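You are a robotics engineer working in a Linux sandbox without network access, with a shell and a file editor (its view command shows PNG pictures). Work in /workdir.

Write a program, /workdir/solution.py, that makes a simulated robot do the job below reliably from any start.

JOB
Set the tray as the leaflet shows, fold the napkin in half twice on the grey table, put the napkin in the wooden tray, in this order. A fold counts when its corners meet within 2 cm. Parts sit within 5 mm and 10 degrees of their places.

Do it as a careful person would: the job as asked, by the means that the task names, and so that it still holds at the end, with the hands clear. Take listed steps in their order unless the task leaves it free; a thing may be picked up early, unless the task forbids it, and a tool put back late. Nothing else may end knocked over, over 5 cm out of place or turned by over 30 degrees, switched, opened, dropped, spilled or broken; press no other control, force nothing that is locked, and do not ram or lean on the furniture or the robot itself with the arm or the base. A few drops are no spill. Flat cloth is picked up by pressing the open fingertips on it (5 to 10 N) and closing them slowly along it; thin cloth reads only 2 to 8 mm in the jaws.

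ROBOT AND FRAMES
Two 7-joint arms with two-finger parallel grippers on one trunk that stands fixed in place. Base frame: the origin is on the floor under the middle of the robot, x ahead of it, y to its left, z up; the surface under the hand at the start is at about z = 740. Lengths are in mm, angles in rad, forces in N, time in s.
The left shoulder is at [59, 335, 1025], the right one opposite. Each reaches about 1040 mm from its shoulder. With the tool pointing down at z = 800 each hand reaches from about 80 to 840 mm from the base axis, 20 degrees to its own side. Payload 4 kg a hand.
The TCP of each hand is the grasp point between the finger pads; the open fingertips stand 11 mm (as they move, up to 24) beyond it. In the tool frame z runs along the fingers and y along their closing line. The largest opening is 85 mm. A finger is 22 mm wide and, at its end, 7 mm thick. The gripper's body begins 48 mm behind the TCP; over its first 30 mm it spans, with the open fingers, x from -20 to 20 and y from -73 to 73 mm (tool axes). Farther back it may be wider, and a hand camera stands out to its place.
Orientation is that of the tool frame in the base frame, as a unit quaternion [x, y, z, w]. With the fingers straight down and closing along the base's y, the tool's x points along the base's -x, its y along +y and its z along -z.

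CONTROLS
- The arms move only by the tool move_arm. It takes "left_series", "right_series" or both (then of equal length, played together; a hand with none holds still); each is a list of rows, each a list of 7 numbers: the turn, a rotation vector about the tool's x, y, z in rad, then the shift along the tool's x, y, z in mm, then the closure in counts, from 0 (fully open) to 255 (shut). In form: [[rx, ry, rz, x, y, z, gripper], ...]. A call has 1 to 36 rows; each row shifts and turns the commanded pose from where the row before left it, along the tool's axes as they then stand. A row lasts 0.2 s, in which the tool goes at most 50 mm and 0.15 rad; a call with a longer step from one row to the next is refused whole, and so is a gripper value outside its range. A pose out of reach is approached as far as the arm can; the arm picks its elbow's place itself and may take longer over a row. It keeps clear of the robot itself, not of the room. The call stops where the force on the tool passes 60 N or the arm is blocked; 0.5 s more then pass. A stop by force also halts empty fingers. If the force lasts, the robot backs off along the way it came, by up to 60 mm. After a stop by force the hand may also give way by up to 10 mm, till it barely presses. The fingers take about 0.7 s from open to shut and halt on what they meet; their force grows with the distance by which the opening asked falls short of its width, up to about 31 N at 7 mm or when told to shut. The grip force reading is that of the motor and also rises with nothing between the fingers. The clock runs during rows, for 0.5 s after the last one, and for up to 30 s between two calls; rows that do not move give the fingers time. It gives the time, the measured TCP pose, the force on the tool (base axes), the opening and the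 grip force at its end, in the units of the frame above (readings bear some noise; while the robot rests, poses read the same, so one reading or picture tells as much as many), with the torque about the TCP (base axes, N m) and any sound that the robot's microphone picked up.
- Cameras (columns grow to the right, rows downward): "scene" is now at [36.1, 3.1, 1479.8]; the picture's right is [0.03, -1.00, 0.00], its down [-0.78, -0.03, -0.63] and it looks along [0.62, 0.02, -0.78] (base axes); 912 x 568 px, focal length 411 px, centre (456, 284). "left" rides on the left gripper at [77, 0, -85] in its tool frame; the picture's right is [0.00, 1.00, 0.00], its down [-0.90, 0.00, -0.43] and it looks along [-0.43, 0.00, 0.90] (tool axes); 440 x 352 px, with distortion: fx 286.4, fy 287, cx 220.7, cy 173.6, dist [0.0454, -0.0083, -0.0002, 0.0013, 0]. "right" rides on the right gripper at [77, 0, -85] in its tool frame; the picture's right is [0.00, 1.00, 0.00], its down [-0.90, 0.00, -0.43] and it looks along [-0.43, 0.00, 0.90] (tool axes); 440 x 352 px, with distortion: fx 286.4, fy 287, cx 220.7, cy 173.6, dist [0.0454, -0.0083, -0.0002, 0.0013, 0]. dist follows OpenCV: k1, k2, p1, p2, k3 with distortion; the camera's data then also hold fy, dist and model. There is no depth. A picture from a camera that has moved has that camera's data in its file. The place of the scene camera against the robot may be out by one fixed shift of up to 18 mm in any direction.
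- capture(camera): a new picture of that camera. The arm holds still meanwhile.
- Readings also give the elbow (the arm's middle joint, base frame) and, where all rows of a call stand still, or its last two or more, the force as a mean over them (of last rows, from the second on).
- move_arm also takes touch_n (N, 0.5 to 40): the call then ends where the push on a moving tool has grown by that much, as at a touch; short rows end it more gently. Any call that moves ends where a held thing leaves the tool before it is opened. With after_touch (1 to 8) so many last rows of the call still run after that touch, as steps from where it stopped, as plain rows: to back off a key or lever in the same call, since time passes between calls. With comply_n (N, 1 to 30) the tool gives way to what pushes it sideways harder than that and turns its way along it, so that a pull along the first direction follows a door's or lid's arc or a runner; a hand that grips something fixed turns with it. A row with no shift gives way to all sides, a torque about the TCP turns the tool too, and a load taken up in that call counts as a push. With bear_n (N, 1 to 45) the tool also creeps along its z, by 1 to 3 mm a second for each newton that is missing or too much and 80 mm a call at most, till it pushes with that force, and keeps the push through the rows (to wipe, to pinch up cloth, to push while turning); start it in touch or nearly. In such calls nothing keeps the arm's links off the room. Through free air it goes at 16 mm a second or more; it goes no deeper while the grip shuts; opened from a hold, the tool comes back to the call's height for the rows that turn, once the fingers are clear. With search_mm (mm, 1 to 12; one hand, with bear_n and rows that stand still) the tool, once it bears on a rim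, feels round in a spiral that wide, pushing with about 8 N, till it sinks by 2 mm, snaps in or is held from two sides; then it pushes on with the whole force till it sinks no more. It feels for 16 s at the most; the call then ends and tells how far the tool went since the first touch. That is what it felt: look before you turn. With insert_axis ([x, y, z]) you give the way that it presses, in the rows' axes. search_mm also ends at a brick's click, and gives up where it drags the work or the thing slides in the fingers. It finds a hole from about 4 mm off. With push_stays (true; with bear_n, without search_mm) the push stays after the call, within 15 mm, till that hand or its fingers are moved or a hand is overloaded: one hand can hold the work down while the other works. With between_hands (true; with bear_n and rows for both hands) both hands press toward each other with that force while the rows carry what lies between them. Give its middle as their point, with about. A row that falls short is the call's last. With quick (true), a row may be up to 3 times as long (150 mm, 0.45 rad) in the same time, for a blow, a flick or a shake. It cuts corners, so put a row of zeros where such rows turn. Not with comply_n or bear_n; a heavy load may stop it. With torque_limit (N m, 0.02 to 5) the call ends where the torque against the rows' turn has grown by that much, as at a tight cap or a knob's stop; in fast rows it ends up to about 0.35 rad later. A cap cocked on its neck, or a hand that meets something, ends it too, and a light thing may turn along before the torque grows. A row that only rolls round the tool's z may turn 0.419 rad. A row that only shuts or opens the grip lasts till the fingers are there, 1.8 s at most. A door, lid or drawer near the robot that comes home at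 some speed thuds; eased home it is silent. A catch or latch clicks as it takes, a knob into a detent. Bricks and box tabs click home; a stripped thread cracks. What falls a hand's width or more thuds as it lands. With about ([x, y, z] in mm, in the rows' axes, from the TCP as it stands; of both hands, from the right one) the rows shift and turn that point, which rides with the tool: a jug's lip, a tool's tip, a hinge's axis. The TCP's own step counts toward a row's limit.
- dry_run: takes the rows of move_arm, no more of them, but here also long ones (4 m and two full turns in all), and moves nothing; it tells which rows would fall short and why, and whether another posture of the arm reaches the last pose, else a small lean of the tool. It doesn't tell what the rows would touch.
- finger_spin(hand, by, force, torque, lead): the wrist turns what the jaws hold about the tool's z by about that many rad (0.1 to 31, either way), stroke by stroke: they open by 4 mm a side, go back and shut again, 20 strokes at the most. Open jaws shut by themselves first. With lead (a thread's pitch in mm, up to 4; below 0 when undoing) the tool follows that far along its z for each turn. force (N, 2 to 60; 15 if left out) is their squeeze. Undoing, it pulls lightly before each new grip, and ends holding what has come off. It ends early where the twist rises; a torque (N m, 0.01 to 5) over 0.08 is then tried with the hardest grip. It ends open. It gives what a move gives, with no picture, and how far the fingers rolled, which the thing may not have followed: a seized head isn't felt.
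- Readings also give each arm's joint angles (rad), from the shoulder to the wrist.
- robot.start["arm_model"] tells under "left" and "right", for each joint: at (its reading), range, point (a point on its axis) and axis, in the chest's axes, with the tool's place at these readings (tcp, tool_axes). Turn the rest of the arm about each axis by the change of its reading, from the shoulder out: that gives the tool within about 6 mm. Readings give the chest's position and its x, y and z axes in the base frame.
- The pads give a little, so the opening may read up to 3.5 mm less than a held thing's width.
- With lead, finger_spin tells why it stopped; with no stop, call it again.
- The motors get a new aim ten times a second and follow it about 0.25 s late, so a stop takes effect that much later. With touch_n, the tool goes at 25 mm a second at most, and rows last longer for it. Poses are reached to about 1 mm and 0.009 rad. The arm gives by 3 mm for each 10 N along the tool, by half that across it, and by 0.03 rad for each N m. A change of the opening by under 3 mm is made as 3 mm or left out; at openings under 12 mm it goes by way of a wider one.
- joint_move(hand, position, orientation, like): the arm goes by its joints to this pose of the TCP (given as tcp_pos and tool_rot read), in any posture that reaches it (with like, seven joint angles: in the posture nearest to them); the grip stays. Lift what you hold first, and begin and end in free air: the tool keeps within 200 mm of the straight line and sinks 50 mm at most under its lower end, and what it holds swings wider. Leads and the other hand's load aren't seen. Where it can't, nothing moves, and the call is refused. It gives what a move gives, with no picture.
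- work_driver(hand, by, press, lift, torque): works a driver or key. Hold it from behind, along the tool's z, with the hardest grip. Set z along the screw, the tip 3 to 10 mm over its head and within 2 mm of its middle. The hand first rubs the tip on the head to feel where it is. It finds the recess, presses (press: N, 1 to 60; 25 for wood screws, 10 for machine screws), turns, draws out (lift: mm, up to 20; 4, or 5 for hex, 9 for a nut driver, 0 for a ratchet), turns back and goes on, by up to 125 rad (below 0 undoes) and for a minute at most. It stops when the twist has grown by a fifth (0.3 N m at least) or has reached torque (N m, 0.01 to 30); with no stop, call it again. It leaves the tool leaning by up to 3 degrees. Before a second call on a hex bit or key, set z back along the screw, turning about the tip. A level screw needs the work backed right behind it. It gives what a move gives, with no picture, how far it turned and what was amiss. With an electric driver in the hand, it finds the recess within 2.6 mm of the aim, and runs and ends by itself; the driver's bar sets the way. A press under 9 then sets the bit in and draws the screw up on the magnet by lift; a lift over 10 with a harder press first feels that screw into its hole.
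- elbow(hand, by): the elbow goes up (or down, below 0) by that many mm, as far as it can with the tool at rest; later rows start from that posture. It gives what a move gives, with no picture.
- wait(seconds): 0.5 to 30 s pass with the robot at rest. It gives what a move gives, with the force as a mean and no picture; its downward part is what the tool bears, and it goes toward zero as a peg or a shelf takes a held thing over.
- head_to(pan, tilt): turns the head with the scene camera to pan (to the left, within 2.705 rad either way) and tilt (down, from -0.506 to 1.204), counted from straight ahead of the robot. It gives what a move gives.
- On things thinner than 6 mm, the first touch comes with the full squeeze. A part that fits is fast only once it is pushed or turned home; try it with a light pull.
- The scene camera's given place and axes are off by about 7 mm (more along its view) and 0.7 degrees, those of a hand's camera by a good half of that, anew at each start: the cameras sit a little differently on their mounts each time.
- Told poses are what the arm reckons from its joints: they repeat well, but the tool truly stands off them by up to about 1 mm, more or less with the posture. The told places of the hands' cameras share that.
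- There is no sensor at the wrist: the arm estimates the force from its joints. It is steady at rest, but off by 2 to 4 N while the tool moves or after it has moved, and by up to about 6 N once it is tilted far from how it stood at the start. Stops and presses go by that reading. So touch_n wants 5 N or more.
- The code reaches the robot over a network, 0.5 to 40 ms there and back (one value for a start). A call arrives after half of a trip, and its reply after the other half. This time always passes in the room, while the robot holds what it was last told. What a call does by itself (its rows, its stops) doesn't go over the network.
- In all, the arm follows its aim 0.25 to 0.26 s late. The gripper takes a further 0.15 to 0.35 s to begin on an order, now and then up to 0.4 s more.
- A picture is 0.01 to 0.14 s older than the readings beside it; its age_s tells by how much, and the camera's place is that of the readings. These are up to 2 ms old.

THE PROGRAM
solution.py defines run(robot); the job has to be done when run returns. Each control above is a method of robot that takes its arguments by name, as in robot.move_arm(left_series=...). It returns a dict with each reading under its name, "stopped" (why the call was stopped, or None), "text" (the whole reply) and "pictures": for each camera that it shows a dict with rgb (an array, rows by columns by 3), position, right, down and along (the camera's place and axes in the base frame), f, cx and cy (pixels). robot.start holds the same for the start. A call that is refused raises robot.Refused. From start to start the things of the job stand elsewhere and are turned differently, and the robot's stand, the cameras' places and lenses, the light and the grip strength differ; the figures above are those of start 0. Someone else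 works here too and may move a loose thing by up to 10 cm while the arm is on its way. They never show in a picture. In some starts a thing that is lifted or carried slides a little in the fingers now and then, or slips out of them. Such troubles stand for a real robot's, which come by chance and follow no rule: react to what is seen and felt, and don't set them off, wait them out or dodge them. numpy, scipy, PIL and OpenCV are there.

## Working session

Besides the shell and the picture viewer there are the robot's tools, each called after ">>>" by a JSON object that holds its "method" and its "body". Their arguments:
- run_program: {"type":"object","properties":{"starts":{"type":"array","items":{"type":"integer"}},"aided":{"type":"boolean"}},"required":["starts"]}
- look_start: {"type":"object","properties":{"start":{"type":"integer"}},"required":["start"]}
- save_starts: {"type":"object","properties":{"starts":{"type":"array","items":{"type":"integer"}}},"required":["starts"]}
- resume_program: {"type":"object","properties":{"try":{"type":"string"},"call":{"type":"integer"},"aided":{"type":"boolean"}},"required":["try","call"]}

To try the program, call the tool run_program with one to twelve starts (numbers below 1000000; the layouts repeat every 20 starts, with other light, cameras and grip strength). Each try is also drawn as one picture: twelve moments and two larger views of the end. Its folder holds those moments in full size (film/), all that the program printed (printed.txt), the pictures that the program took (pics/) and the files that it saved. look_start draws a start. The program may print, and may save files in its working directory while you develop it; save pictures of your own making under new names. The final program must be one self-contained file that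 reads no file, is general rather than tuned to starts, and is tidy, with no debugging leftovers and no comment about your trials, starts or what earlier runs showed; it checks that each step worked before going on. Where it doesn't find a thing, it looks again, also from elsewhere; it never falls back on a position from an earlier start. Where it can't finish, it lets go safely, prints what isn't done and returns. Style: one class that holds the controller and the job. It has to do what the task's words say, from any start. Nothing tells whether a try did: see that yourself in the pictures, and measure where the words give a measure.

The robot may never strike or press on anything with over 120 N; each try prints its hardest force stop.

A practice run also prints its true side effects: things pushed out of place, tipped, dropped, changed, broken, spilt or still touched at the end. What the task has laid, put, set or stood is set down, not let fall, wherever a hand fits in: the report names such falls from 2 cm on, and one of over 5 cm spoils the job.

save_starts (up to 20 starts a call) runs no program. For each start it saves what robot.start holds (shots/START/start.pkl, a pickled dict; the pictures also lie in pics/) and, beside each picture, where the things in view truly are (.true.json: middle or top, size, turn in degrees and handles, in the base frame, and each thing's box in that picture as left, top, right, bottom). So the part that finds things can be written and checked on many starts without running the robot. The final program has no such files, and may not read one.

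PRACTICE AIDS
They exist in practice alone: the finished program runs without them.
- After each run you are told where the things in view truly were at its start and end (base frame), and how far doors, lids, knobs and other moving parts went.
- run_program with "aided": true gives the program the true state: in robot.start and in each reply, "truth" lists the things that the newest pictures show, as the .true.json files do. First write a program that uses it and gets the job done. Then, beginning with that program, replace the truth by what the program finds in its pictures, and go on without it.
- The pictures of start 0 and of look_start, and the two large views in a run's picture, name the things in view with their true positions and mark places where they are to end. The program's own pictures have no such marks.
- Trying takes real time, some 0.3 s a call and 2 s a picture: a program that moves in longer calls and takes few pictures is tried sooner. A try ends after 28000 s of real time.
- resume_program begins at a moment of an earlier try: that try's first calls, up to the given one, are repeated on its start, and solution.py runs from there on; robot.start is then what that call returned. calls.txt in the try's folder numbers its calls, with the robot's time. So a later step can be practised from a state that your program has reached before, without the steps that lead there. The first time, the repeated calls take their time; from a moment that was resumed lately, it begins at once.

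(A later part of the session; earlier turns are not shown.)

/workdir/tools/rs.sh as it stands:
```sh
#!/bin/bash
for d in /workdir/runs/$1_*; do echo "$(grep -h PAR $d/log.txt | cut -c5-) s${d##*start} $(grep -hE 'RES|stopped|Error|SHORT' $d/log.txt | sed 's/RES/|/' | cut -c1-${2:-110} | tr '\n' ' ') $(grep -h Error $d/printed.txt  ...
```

>>> {"method": "run_program", "body": {"starts": [0,1,3,4,7,8,11,12,13,14,17], "aided": true}}

```text
start 0: the program ran to its end; ended at 113 s after 40 calls; force stops 1, the hardest at 62 N; side effects: bt napkin is still touched; picture: runs/020_start0/film.png
truly, at the start (base frame, mm): breakfast tray middle [717.0, -252.0, 751.0], turned 100.0 degrees; egg cup middle [463.0, -140.0, 758.0], turned 90.0 degrees; boiled egg middle [499.0, 12.0, 772.0], turned 90.0 degrees; egg cup middle [531.0, -153.0, 758.0], turned 90.0 degrees; boiled egg middle [499.0, -62.0, 772.0], turned 90.0 degrees; egg spoon middle [493.0, -227.0, 748.0], turned -84.0 degrees; egg spoon middle [472.0, -289.0, 748.0], turned 102.0 degrees; salt pot middle [469.0, -373.0, 768.0], turned -24.0 degrees; pepper pot middle [415.0, -359.0, 768.0], turned 13.0 degrees; mustard pot middle [536.0, -370.0, 757.0], turned -4.0 degrees; mustard lid middle [480.0, 159.0, 754.0], turned 70.0 degrees; napkin middle [710.0, 268.0, 740.0], its own corners [[528.0, 395.0, 741.0], [582.0, 97.0, 741.0], [882.0, 146.0, 741.0], [827.0, 444.0, 741.0]], 100% lying open; grey table top [747.0, 34.0, 740.0], turned 90.0 degrees; wooden tray top [731.0, -330.0, 748.0], turned 100.0 degrees; pulp holder middle [499.0, -25.0, 749.0], turned 90.0 degrees
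truly, at the end (base frame, mm): breakfast tray middle [717.0, -252.0, 751.0], turned 100.0 degrees; boiled egg middle [499.0, 12.0, 772.0], turned 90.0 degrees; napkin middle [722.0, 158.0, 752.0], its own corners [[734.0, 234.0, 771.0], [734.0, 231.0, 756.0], [760.0, 241.0, 741.0], [746.0, 246.0, 741.0]], 22% lying open; grey table top [747.0, 34.0, 740.0], turned 90.0 degrees; pulp holder middle [499.0, -25.0, 749.0], turned 90.0 degrees; breakfast leaflet middle [976.0, -166.0, 873.0], turned -90.0 degrees

start 1: the program ran to its end; ended at 129 s after 42 calls; force stops 0; side effects: bt napkin is still touched; picture: runs/020_start1/film.png
truly, at the start (base frame, mm): breakfast tray middle [617.0, -150.0, 751.0], turned -84.0 degrees; egg cup middle [313.0, -157.0, 758.0], turned -179.0 degrees; boiled egg middle [379.0, 13.0, 772.0], turned 82.0 degrees; egg cup middle [415.0, -150.0, 758.0], turned -52.0 degrees; boiled egg middle [375.0, 215.0, 768.0], turned -179.0 degrees; egg spoon middle [311.0, -405.0, 748.0], turned 0.0 degrees; egg spoon middle [369.0, -254.0, 748.0], turned 91.0 degrees; salt pot middle [442.0, -372.0, 768.0], turned -102.0 degrees; pepper pot middle [362.0, -354.0, 768.0], turned 79.0 degrees; mustard pot middle [426.0, -319.0, 757.0], turned 95.0 degrees; mustard lid middle [357.0, 143.0, 754.0], turned -23.0 degrees; napkin middle [594.0, 258.0, 740.0], its own corners [[428.0, 405.0, 741.0], [447.0, 103.0, 741.0], [750.0, 117.0, 741.0], [731.0, 419.0, 741.0]], 100% lying open; grey table top [647.0, 34.0, 740.0], turned 90.0 degrees; wooden tray top [608.0, -70.0, 748.0], turned -84.0 degrees; pulp holder middle [374.0, -24.0, 749.0], turned 82.0 degrees; breakfast leaflet middle [876.0, -166.0, 873.0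], turned -90.0 degrees
truly, at the end (base frame, mm): breakfast tray middle [617.0, -150.0, 751.0], turned -84.0 degrees; egg cup middle [313.0, -157.0, 758.0], turned -179.0 degrees; boiled egg middle [379.0, 13.0, 772.0], turned 82.0 degrees; napkin middle [641.0, 189.0, 755.0], its own corners [[643.0, 269.0, 812.0], [568.0, 138.0, 757.0], [721.0, 257.0, 741.0], [698.0, 270.0, 741.0]], 27% lying open; pulp holder middle [374.0, -24.0, 749.0], turned 82.0 degrees; breakfast leaflet middle [876.0, -166.0, 873.0], turned -90.0 degrees

start 3: the program ran to its end; ended at 127 s after 42 calls; force stops 0; side effects: bt napkin is still touched; picture: runs/020_start3/film.png
truly, at the start (base frame, mm): breakfast tray middle [603.0, -129.0, 751.0], turned -91.0 degrees; egg cup middle [537.0, -404.0, 758.0], turned 169.0 degrees; boiled egg middle [355.0, 156.0, 768.0], turned 179.0 degrees; egg cup middle [406.0, -152.0, 758.0], turned 102.0 degrees; boiled egg middle [369.0, -68.0, 772.0], turned 92.0 degrees; egg spoon middle [354.0, -217.0, 748.0], turned 82.0 degrees; egg spoon middle [395.0, -264.0, 748.0], turned -88.0 degrees; salt pot middle [369.0, -375.0, 768.0], turned -112.0 degrees; pepper pot middle [370.0, -316.0, 768.0], turned -131.0 degrees; mustard pot middle [435.0, -346.0, 757.0], turned -53.0 degrees; mustard lid middle [302.0, 87.0, 754.0], turned -159.0 degrees; napkin middle [601.0, 273.0, 740.0], its own corners [[424.0, 407.0, 741.0], [466.0, 108.0, 741.0], [768.0, 144.0, 741.0], [726.0, 444.0, 741.0]], 100% lying open; grey table top [647.0, 34.0, 740.0], turned 90.0 degrees; wooden tray top [604.0, -49.0, 748.0], turned -91.0 degrees; pulp holder middle [368.0, -31.0, 749.0], turned 92.0 degrees; breakfast leaflet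 middle [853.0, -160.0, 873.0], turned -87.0 degrees
truly, at the end (base frame, mm): breakfast tray middle [602.0, -142.0, 751.0], turned -91.0 degrees; boiled egg middle [369.0, -68.0, 772.0], turned 92.0 degrees; napkin middle [662.0, 163.0, 761.0], its own corners [[674.0, 211.0, 801.0], [674.0, 207.0, 804.0], [730.0, 239.0, 741.0], [716.0, 250.0, 741.0]], 25% lying open; breakfast leaflet middle [853.0, -160.0, 873.0], turned -87.0 degrees; pulp holder middle [368.0, -31.0, 749.0], turned 92.0 degrees

start 4: the program ran to its end; ended at 122 s after 47 calls; force stops 0; side effects: none; picture: runs/020_start4/film.png
truly, at the start (base frame, mm): breakfast tray middle [572.0, -165.0, 751.0], turned -84.0 degrees; egg cup middle [310.0, -127.0, 758.0], turned 23.0 degrees; boiled egg middle [369.0, 46.0, 772.0], turned 89.0 degrees; egg cup middle [399.0, -145.0, 758.0], turned 91.0 degrees; boiled egg middle [289.0, 62.0, 768.0], turned -154.0 degrees; egg spoon middle [369.0, -223.0, 748.0], turned -90.0 degrees; egg spoon middle [355.0, -280.0, 748.0], turned -89.0 degrees; salt pot middle [351.0, -337.0, 768.0], turned 45.0 degrees; pepper pot middle [273.0, -414.0, 768.0], turned 68.0 degrees; mustard pot middle [371.0, -397.0, 757.0], turned 17.0 degrees; mustard lid middle [305.0, 192.0, 754.0], turned 4.0 degrees; napkin middle [570.0, 256.0, 740.0], its own corners [[405.0, 405.0, 741.0], [421.0, 103.0, 741.0], [725.0, 113.0, 741.0], [709.0, 415.0, 741.0]], 100% lying open; grey table top [597.0, 34.0, 740.0], turned 90.0 degrees; wooden tray top [564.0, -86.0, 748.0], turned -84.0 degrees; pulp holder middle [368.0, 9.0, 749.0], turned 89.0 degrees; breakfast leaflet middle [828.0, -180.0, 873.0], turned -91.0 degrees
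truly, at the end (base frame, mm): breakfast tray middle [572.0, -165.0, 751.0], turned -84.0 degrees; egg cup middle [310.0, -127.0, 758.0], turned 23.0 degrees; boiled egg middle [369.0, 46.0, 772.0], turned 89.0 degrees; boiled egg middle [289.0, 62.0, 768.0], turned -154.0 degrees; egg spoon middle [369.0, -223.0, 748.0], turned -90.0 degrees; egg spoon middle [355.0, -280.0, 748.0], turned -89.0 degrees; salt pot middle [351.0, -337.0, 768.0], turned 45.0 degrees; pepper pot middle [273.0, -414.0, 768.0], turned 68.0 degrees; mustard lid middle [585.0, -298.0, 772.0], turned -62.0 degrees; napkin middle [468.0, 160.0, 746.0], its own corners [[373.0, 174.0, 757.0], [377.0, 136.0, 746.0], [576.0, 241.0, 741.0], [568.0, 245.0, 741.0]], 34% lying open; grey table top [597.0, 34.0, 740.0], turned 90.0 degrees; wooden tray top [564.0, -86.0, 748.0], turned -84.0 degrees; pulp holder middle [368.0, 9.0, 749.0], turned 89.0 degrees

start 7: the program ran to its end; ended at 119 s after 47 calls; force stops 0; side effects: none; picture: runs/020_start7/film.png
truly, at the start (base frame, mm): breakfast tray middle [738.0, -137.0, 751.0], turned -88.0 degrees; egg cup middle [564.0, -81.0, 758.0], turned 61.0 degrees; boiled egg middle [480.0, 39.0, 772.0], turned 93.0 degrees; egg cup middle [471.0, -121.0, 758.0], turned 69.0 degrees; boiled egg middle [484.0, -35.0, 772.0], turned 93.0 degrees; egg spoon middle [493.0, -193.0, 748.0], turned -94.0 degrees; egg spoon middle [516.0, -247.0, 748.0], turned -89.0 degrees; salt pot middle [565.0, -369.0, 768.0], turned -133.0 degrees; pepper pot middle [497.0, -316.0, 768.0], turned 82.0 degrees; mustard pot middle [500.0, -376.0, 757.0], turned -2.0 degrees; mustard lid middle [459.0, 127.0, 754.0], turned -15.0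 degrees; napkin middle [716.0, 256.0, 740.0], its own corners [[586.0, 436.0, 741.0], [538.0, 137.0, 741.0], [838.0, 84.0, 741.0], [885.0, 382.0, 741.0]], 100% lying open; grey table top [747.0, 34.0, 740.0], turned 90.0 degrees; wooden tray top [736.0, -57.0, 748.0], turned -88.0 degrees; pulp holder middle [482.0, 2.0, 749.0], turned 93.0 degrees
truly, at the end (base frame, mm): breakfast tray middle [738.0, -137.0, 751.0], turned -88.0 degrees; egg cup middle [564.0, -81.0, 758.0], turned 61.0 degrees; boiled egg middle [480.0, 39.0, 772.0], turned 93.0 degrees; napkin middle [502.0, 162.0, 746.0], its own corners [[396.0, 181.0, 740.0], [408.0, 172.0, 741.0], [605.0, 243.0, 741.0], [596.0, 247.0, 741.0]], 32% lying open; wooden tray top [736.0, -57.0, 748.0], turned -88.0 degrees; pulp holder middle [482.0, 2.0, 749.0], turned 93.0 degrees

start 8: the program ran to its end; ended at 137 s after 49 calls; force stops 0; side effects: none; picture: runs/020_start8/film.png
truly, at the start (base frame, mm): breakfast tray middle [635.0, -83.0, 751.0], turned -87.0 degrees; egg cup middle [359.0, -103.0, 758.0], turned 90.0 degrees; boiled egg middle [372.0, 47.0, 772.0], turned 110.0 degrees; egg cup middle [437.0, -108.0, 758.0], turned 85.0 degrees; boiled egg middle [397.0, -23.0, 772.0], turned 110.0 degrees; egg spoon middle [410.0, -165.0, 748.0], turned -93.0 degrees; egg spoon middle [346.0, -247.0, 748.0], turned 22.0 degrees; salt pot middle [433.0, -264.0, 768.0], turned 97.0 degrees; pepper pot middle [520.0, -342.0, 768.0], turned -120.0 degrees; mustard pot middle [360.0, -338.0, 757.0], turned -166.0 degrees; mustard lid middle [342.0, 256.0, 754.0], turned -36.0 degrees; napkin middle [562.0, 340.0, 740.0], its own corners [[389.0, 479.0, 741.0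], [422.0, 179.0, 741.0], [725.0, 207.0, 741.0], [691.0, 507.0, 741.0]], 100% lying open; grey table top [647.0, 84.0, 740.0], turned 90.0 degrees; wooden tray top [630.0, -3.0, 748.0], turned -87.0 degrees; pulp holder middle [385.0, 12.0, 749.0], turned 110.0 degrees; breakfast leaflet middle [876.0, -116.0, 873.0], turned -90.0 degrees
truly, at the end (base frame, mm): breakfast tray middle [636.0, -95.0, 751.0], turned -86.0 degrees; egg cup middle [359.0, -103.0, 758.0], turned 90.0 degrees; egg cup middle [437.0, -108.0, 758.0], turned 85.0 degrees; boiled egg middle [397.0, -23.0, 772.0], turned 110.0 degrees; egg spoon middle [410.0, -165.0, 748.0], turned -93.0 degrees; egg spoon middle [346.0, -247.0, 748.0], turned 22.0 degrees; salt pot middle [433.0, -264.0, 768.0], turned 97.0 degrees; pepper pot middle [520.0, -342.0, 768.0], turned -120.0 degrees; napkin middle [620.0, 221.0, 746.0], its own corners [[638.0, 297.0, 744.0], [637.0, 290.0, 744.0], [681.0, 289.0, 741.0], [659.0, 303.0, 741.0]], 24% lying open; grey table top [647.0, 84.0, 740.0], turned 90.0 degrees; pulp holder middle [385.0, 12.0, 749.0], turned 110.0 degrees; breakfast leaflet middle [876.0, -116.0, 873.0], turned -90.0 degrees

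start 11: the program ran to its end; ended at 116 s after 40 calls; force stops 0; side effects: bt napkin is still touched; picture: runs/020_start11/film.png
truly, at the start (base frame, mm): breakfast tray middle [612.0, -140.0, 751.0], turned -97.0 degrees; egg cup middle [347.0, -126.0, 758.0], turned 89.0 degrees; boiled egg middle [404.0, 36.0, 772.0], turned 81.0 degrees; egg cup middle [426.0, -120.0, 758.0], turned 74.0 degrees; boiled egg middle [392.0, -37.0, 772.0], turned 81.0 degrees; egg spoon middle [368.0, -216.0, 748.0], turned -96.0 degrees; egg spoon middle [399.0, -262.0, 748.0], turned -92.0 degrees; salt pot middle [415.0, -378.0, 768.0], turned -39.0 degrees; pepper pot middle [329.0, -402.0, 768.0], turned 175.0 degrees; mustard pot middle [341.0, -324.0, 757.0], turned -32.0 degrees; mustard lid middle [350.0, 147.0, 754.0], turned -135.0 degrees; napkin middle [577.0, 242.0, 740.0], its own corners [[417.0, 396.0, 741.0], [424.0, 94.0, 741.0], [727.0, 94.0, 741.0], [721.0, 397.0, 741.0]], 100% lying open; grey table top [647.0, 34.0, 740.0], turned 90.0 degrees; wooden tray top [621.0, -60.0, 748.0], turned -97.0 degrees; pulp holder middle [398.0, 0.0, 749.0], turned 81.0 degrees; breakfast leaflet middle [870.0, -178.0, 873.0], turned -90.0 degrees
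truly, at the end (base frame, mm): breakfast tray middle [612.0, -140.0, 751.0], turned -97.0 degrees; boiled egg middle [404.0, 36.0, 772.0], turned 81.0 degrees; napkin middle [632.0, 189.0, 758.0], its own corners [[647.0, 255.0, 794.0], [645.0, 243.0, 793.0], [701.0, 266.0, 741.0], [692.0, 272.0, 741.0]], 25% lying open; pulp holder middle [398.0, 0.0, 749.0], turned 81.0 degrees; breakfast leaflet middle [870.0, -178.0, 873.0], turned -90.0 degrees

start 12: the program ran to its end; ended at 131 s after 49 calls; force stops 0; side effects: none; picture: runs/020_start12/film.png
truly, at the start (base frame, mm): breakfast tray middle [616.0, -148.0, 751.0], turned -91.0 degrees; egg cup middle [341.0, -107.0, 758.0], turned 84.0 degrees; boiled egg middle [366.0, 189.0, 768.0], turned 38.0 degrees; egg cup middle [444.0, -159.0, 758.0], turned 91.0 degrees; boiled egg middle [440.0, -83.0, 772.0], turned 96.0 degrees; egg spoon middle [404.0, -214.0, 748.0], turned -88.0 degrees; egg spoon middle [410.0, -295.0, 748.0], turned -116.0 degrees; salt pot middle [348.0, -380.0, 768.0], turned -77.0 degrees; pepper pot middle [404.0, -379.0, 768.0], turned -15.0 degrees; mustard pot middle [536.0, -391.0, 757.0], turned 106.0 degrees; mustard lid middle [374.0, 94.0, 754.0], turned 9.0 degrees; napkin middle [592.0, 283.0, 740.0], its own corners [[413.0, 415.0, 741.0], [460.0, 116.0, 741.0], [761.0, 157.0, 741.0], [714.0, 456.0, 741.0]], 100% lying open; grey table top [647.0, 34.0, 740.0], turned 90.0 degrees; wooden tray top [618.0, -68.0, 748.0], turned -91.0 degrees; pulp holder middle [436.0, -46.0, 749.0], turned 96.0 degrees; breakfast leaflet middle [883.0, -157.0, 873.0], turned -90.0 degrees
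truly, at the end (base frame, mm): breakfast tray middle [616.0, -158.0, 751.0], turned -91.0 degrees; egg cup middle [341.0, -107.0, 758.0], turned 84.0 degrees; boiled egg middle [623.0, -214.0, 780.0], turned -17.0 degrees; egg cup middle [444.0, -159.0, 758.0], turned 91.0 degrees; boiled egg middle [440.0, -83.0, 772.0], turned 96.0 degrees; egg spoon middle [404.0, -214.0, 748.0], turned -88.0 degrees; egg spoon middle [410.0, -295.0, 748.0], turned -116.0 degrees; salt pot middle [348.0, -380.0, 768.0], turned -77.0 degrees; pepper pot middle [404.0, -379.0, 768.0], turned -15.0 degrees; napkin middle [513.0, 84.0, 749.0], its own corners [[409.0, 107.0, 745.0], [420.0, 24.0, 741.0], [619.0, 175.0, 741.0], [611.0, 179.0, 741.0]], 34% lying open; grey table top [647.0, 34.0, 740.0], turned 90.0 degrees; pulp holder middle [436.0, -46.0, 749.0], turned 96.0 degrees

start 13: the program ran to its end; ended at 111 s after 40 calls; force stops 0; side effects: bt napkin is still touched; picture: runs/020_start13/film.png
truly, at the start (base frame, mm): breakfast tray middle [659.0, -137.0, 751.0], turned -92.0 degrees; egg cup middle [403.0, -153.0, 758.0], turned 93.0 degrees; boiled egg middle [409.0, 40.0, 772.0], turned 85.0 degrees; egg cup middle [490.0, -140.0, 758.0], turned 89.0 degrees; boiled egg middle [403.0, -33.0, 772.0], turned 85.0 degrees; egg spoon middle [460.0, -214.0, 748.0], turned -100.0 degrees; egg spoon middle [458.0, -293.0, 748.0], turned -97.0 degrees; salt pot middle [453.0, -369.0, 768.0], turned -73.0 degrees; pepper pot middle [386.0, -405.0, 768.0], turned -19.0 degrees; mustard pot middle [603.0, -385.0, 757.0], turned -42.0 degrees; mustard lid middle [401.0, 203.0, 754.0], turned -108.0 degrees; napkin middle [605.0, 246.0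, 740.0], its own corners [[455.0, 410.0, 741.0], [442.0, 108.0, 741.0], [745.0, 89.0, 741.0], [758.0, 391.0, 741.0]], 100% lying open; grey table top [697.0, 34.0, 740.0], turned 90.0 degrees; wooden tray top [661.0, -57.0, 748.0], turned -92.0 degrees; pulp holder middle [406.0, 3.0, 749.0], turned 85.0 degrees
truly, at the end (base frame, mm): breakfast tray middle [659.0, -137.0, 751.0], turned -92.0 degrees; boiled egg middle [409.0, 40.0, 772.0], turned 85.0 degrees; napkin middle [644.0, 186.0, 763.0], its own corners [[661.0, 253.0, 807.0], [658.0, 246.0, 799.0], [716.0, 259.0, 741.0], [705.0, 265.0, 741.0]], 25% lying open; grey table top [697.0, 34.0, 740.0], turned 90.0 degrees; pulp holder middle [406.0, 3.0, 749.0], turned 85.0 degrees; breakfast leaflet middle [920.0, -189.0, 873.0], turned -92.0 degrees

start 14: the program ran to its end; ended at 125 s after 47 calls; force stops 0; side effects: none; picture: runs/020_start14/film.png
truly, at the start (base frame, mm): breakfast tray middle [710.0, -151.0, 751.0], turned -94.0 degrees; egg cup middle [421.0, -44.0, 758.0], turned 157.0 degrees; boiled egg middle [521.0, 31.0, 772.0], turned 84.0 degrees; egg cup middle [506.0, -146.0, 758.0], turned 106.0 degrees; boiled egg middle [513.0, -42.0, 772.0], turned 84.0 degrees; egg spoon middle [471.0, -210.0, 748.0], turned -97.0 degrees; egg spoon middle [495.0, -265.0, 748.0], turned -88.0 degrees; salt pot middle [434.0, -386.0, 768.0], turned 130.0 degrees; pepper pot middle [460.0, -316.0, 768.0], turned 122.0 degrees; mustard pot middle [519.0, -330.0, 757.0], turned 90.0 degrees; mustard lid middle [477.0, 215.0, 754.0], turned -40.0 degrees; napkin middle [686.0, 256.0, 740.0], its own corners [[531.0, 415.0, 741.0], [528.0, 112.0, 741.0],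 [832.0, 104.0, 741.0], [835.0, 406.0, 741.0]], 100% lying open; grey table top [747.0, 34.0, 740.0], turned 90.0 degrees; wooden tray top [716.0, -71.0, 748.0], turned -94.0 degrees; pulp holder middle [517.0, -5.0, 749.0], turned 84.0 degrees
truly, at the end (base frame, mm): breakfast tray middle [710.0, -151.0, 751.0], turned -94.0 degrees; boiled egg middle [521.0, 31.0, 772.0], turned 84.0 degrees; mustard lid middle [704.0, -286.0, 772.0], turned -96.0 degrees; napkin middle [502.0, 142.0, 748.0], its own corners [[382.0, 172.0, 730.0], [409.0, 93.0, 741.0], [604.0, 234.0, 741.0], [591.0, 237.0, 741.0]], 36% lying open; pulp holder middle [517.0, -5.0, 749.0], turned 84.0 degrees

start 17: the program ran to its end; ended at 117 s after 47 calls; force stops 0; side effects: none; picture: runs/020_start17/film.png
truly, at the start (base frame, mm): breakfast tray middle [722.0, -145.0, 751.0], turned -88.0 degrees; egg cup middle [541.0, -78.0, 758.0], turned 63.0 degrees; boiled egg middle [456.0, 61.0, 772.0], turned 94.0 degrees; egg cup middle [485.0, -376.0, 758.0], turned -67.0 degrees; boiled egg middle [460.0, -91.0, 768.0], turned -125.0 degrees; egg spoon middle [511.0, -180.0, 748.0], turned -95.0 degrees; egg spoon middle [528.0, -271.0, 748.0], turned -102.0 degrees; salt pot middle [555.0, -339.0, 768.0], turned 70.0 degrees; pepper pot middle [441.0, -313.0, 768.0], turned 86.0 degrees; mustard pot middle [671.0, -387.0, 757.0], turned 81.0 degrees; mustard lid middle [459.0, 150.0, 754.0], turned -66.0 degrees; napkin middle [691.0, 238.0, 740.0], its own corners [[545.0, 406.0, 741.0], [525.0, 104.0, 741.0], [828.0, 78.0, 741.0], [848.0, 379.0, 741.0]], 100% lying open; grey table top [747.0, 34.0, 740.0], turned 90.0 degrees; wooden tray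 top [719.0, -65.0, 748.0], turned -88.0 degrees; pulp holder middle [458.0, 24.0, 749.0], turned 94.0 degrees
truly, at the end (base frame, mm): breakfast tray middle [722.0, -145.0, 751.0], turned -88.0 degrees; boiled egg middle [456.0, 61.0, 772.0], turned 94.0 degrees; mustard pot middle [671.0, -387.0, 757.0], turned 81.0 degrees; napkin middle [497.0, 137.0, 749.0], its own corners [[377.0, 162.0, 738.0], [378.0, 128.0, 739.0], [615.0, 213.0, 741.0], [608.0, 216.0, 741.0]], 36% lying open; wooden tray top [719.0, -65.0, 748.0], turned -88.0 degrees; pulp holder middle [458.0, 24.0, 749.0], turned 94.0 degrees
```

```bash
cd /workdir; ls; ls tools exp; tools/rs.sh 020 200
```

```text
exp
pics
runs
shots
solution.py
start0
tools
view
exp:
e1.py
e10.py
e11.py
e12.py
e13.py
e14.py
e2.py
e3.py
e4.py
e5.py
e6.py
e7.py
e8.py
e9.py

tools:
base.py
cl.sh
cloth.py
crop.py
hang.py
logs.sh
mk.sh
mont.py
rect.py
rs.sh
sheet.py
st.py
(0,) s14 | w3 z45: -19,-21,1 -28,-47,1 z85: -34,-68,1 -26,-107,24 z125: -27,-128,7 -37,-127,76 z125: -52,-128,7 -69,-125,77 z165: -41,-154,52 -69,-139,123  
(0,) s4 | w7 z45: -16,-31,1 -25,-29,1 z85: -8,-93,1 -13,-97,5 z125: -7,-123,41 -17,-121,51 z125: -40,-121,40 -48,-120,49 z165: -37,-137,86 -37,-121,87  
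(0,) s7 | w7 z45: -17,-34,1 -27,-33,1 z85: -2,-97,4 -17,-97,15 z125: -12,-113,51 -24,-114,64 z125: -41,-114,51 -55,-114,63 z165: -46,-126,99 -52,-127,111  
(1,) s12 | w4 z45: -9,-22,1 -18,-18,1 z85: -26,-54,3 -37,-46,8 z125: -12,-140,1 -37,-81,22 z125: -38,-138,1 -67,-80,24 z165: -23,-178,43 -53,-81,54  
(1,) s17 | w10 z45: -12,-23,1 -21,-21,1 z85: -29,-58,1 -36,-63,2 z125: -15,-133,2 -16,-127,6 z125: -46,-129,3 -47,-122,7 z165: -34,-151,42 -37,-141,45  
(50, 14, 0.6, 10) s11   stopped: stopped in row 13 (left hand): the arm was blocked; the commanded pose is now the measured one  
(50, 18, 0, 0) s0   SHORT right [-3.  4. -9.] []   stopped: stopped in row 16 (right hand): the force on the tool passed its limit at 62 N (the readings are from after the stop); the commanded pose is now the m  
(50, 18, 0.3, 25) s3   stopped: stopped in row 14 (left hand): the arm was blocked; the commanded pose is now the measured one  
(60, 16, 0.3, 25) s13   stopped: stopped in row 12 (left hand): the arm was blocked; the commanded pose is now the measured one  
(60, 22, 0, 0) s8 | w3/6 44,-1 22,13 1,7 M44  
(60, 22, 0.6, 0) s1   stopped: stopped in row 10 (right hand): the held thing left the tool; the commanded pose is now the measured one  
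```

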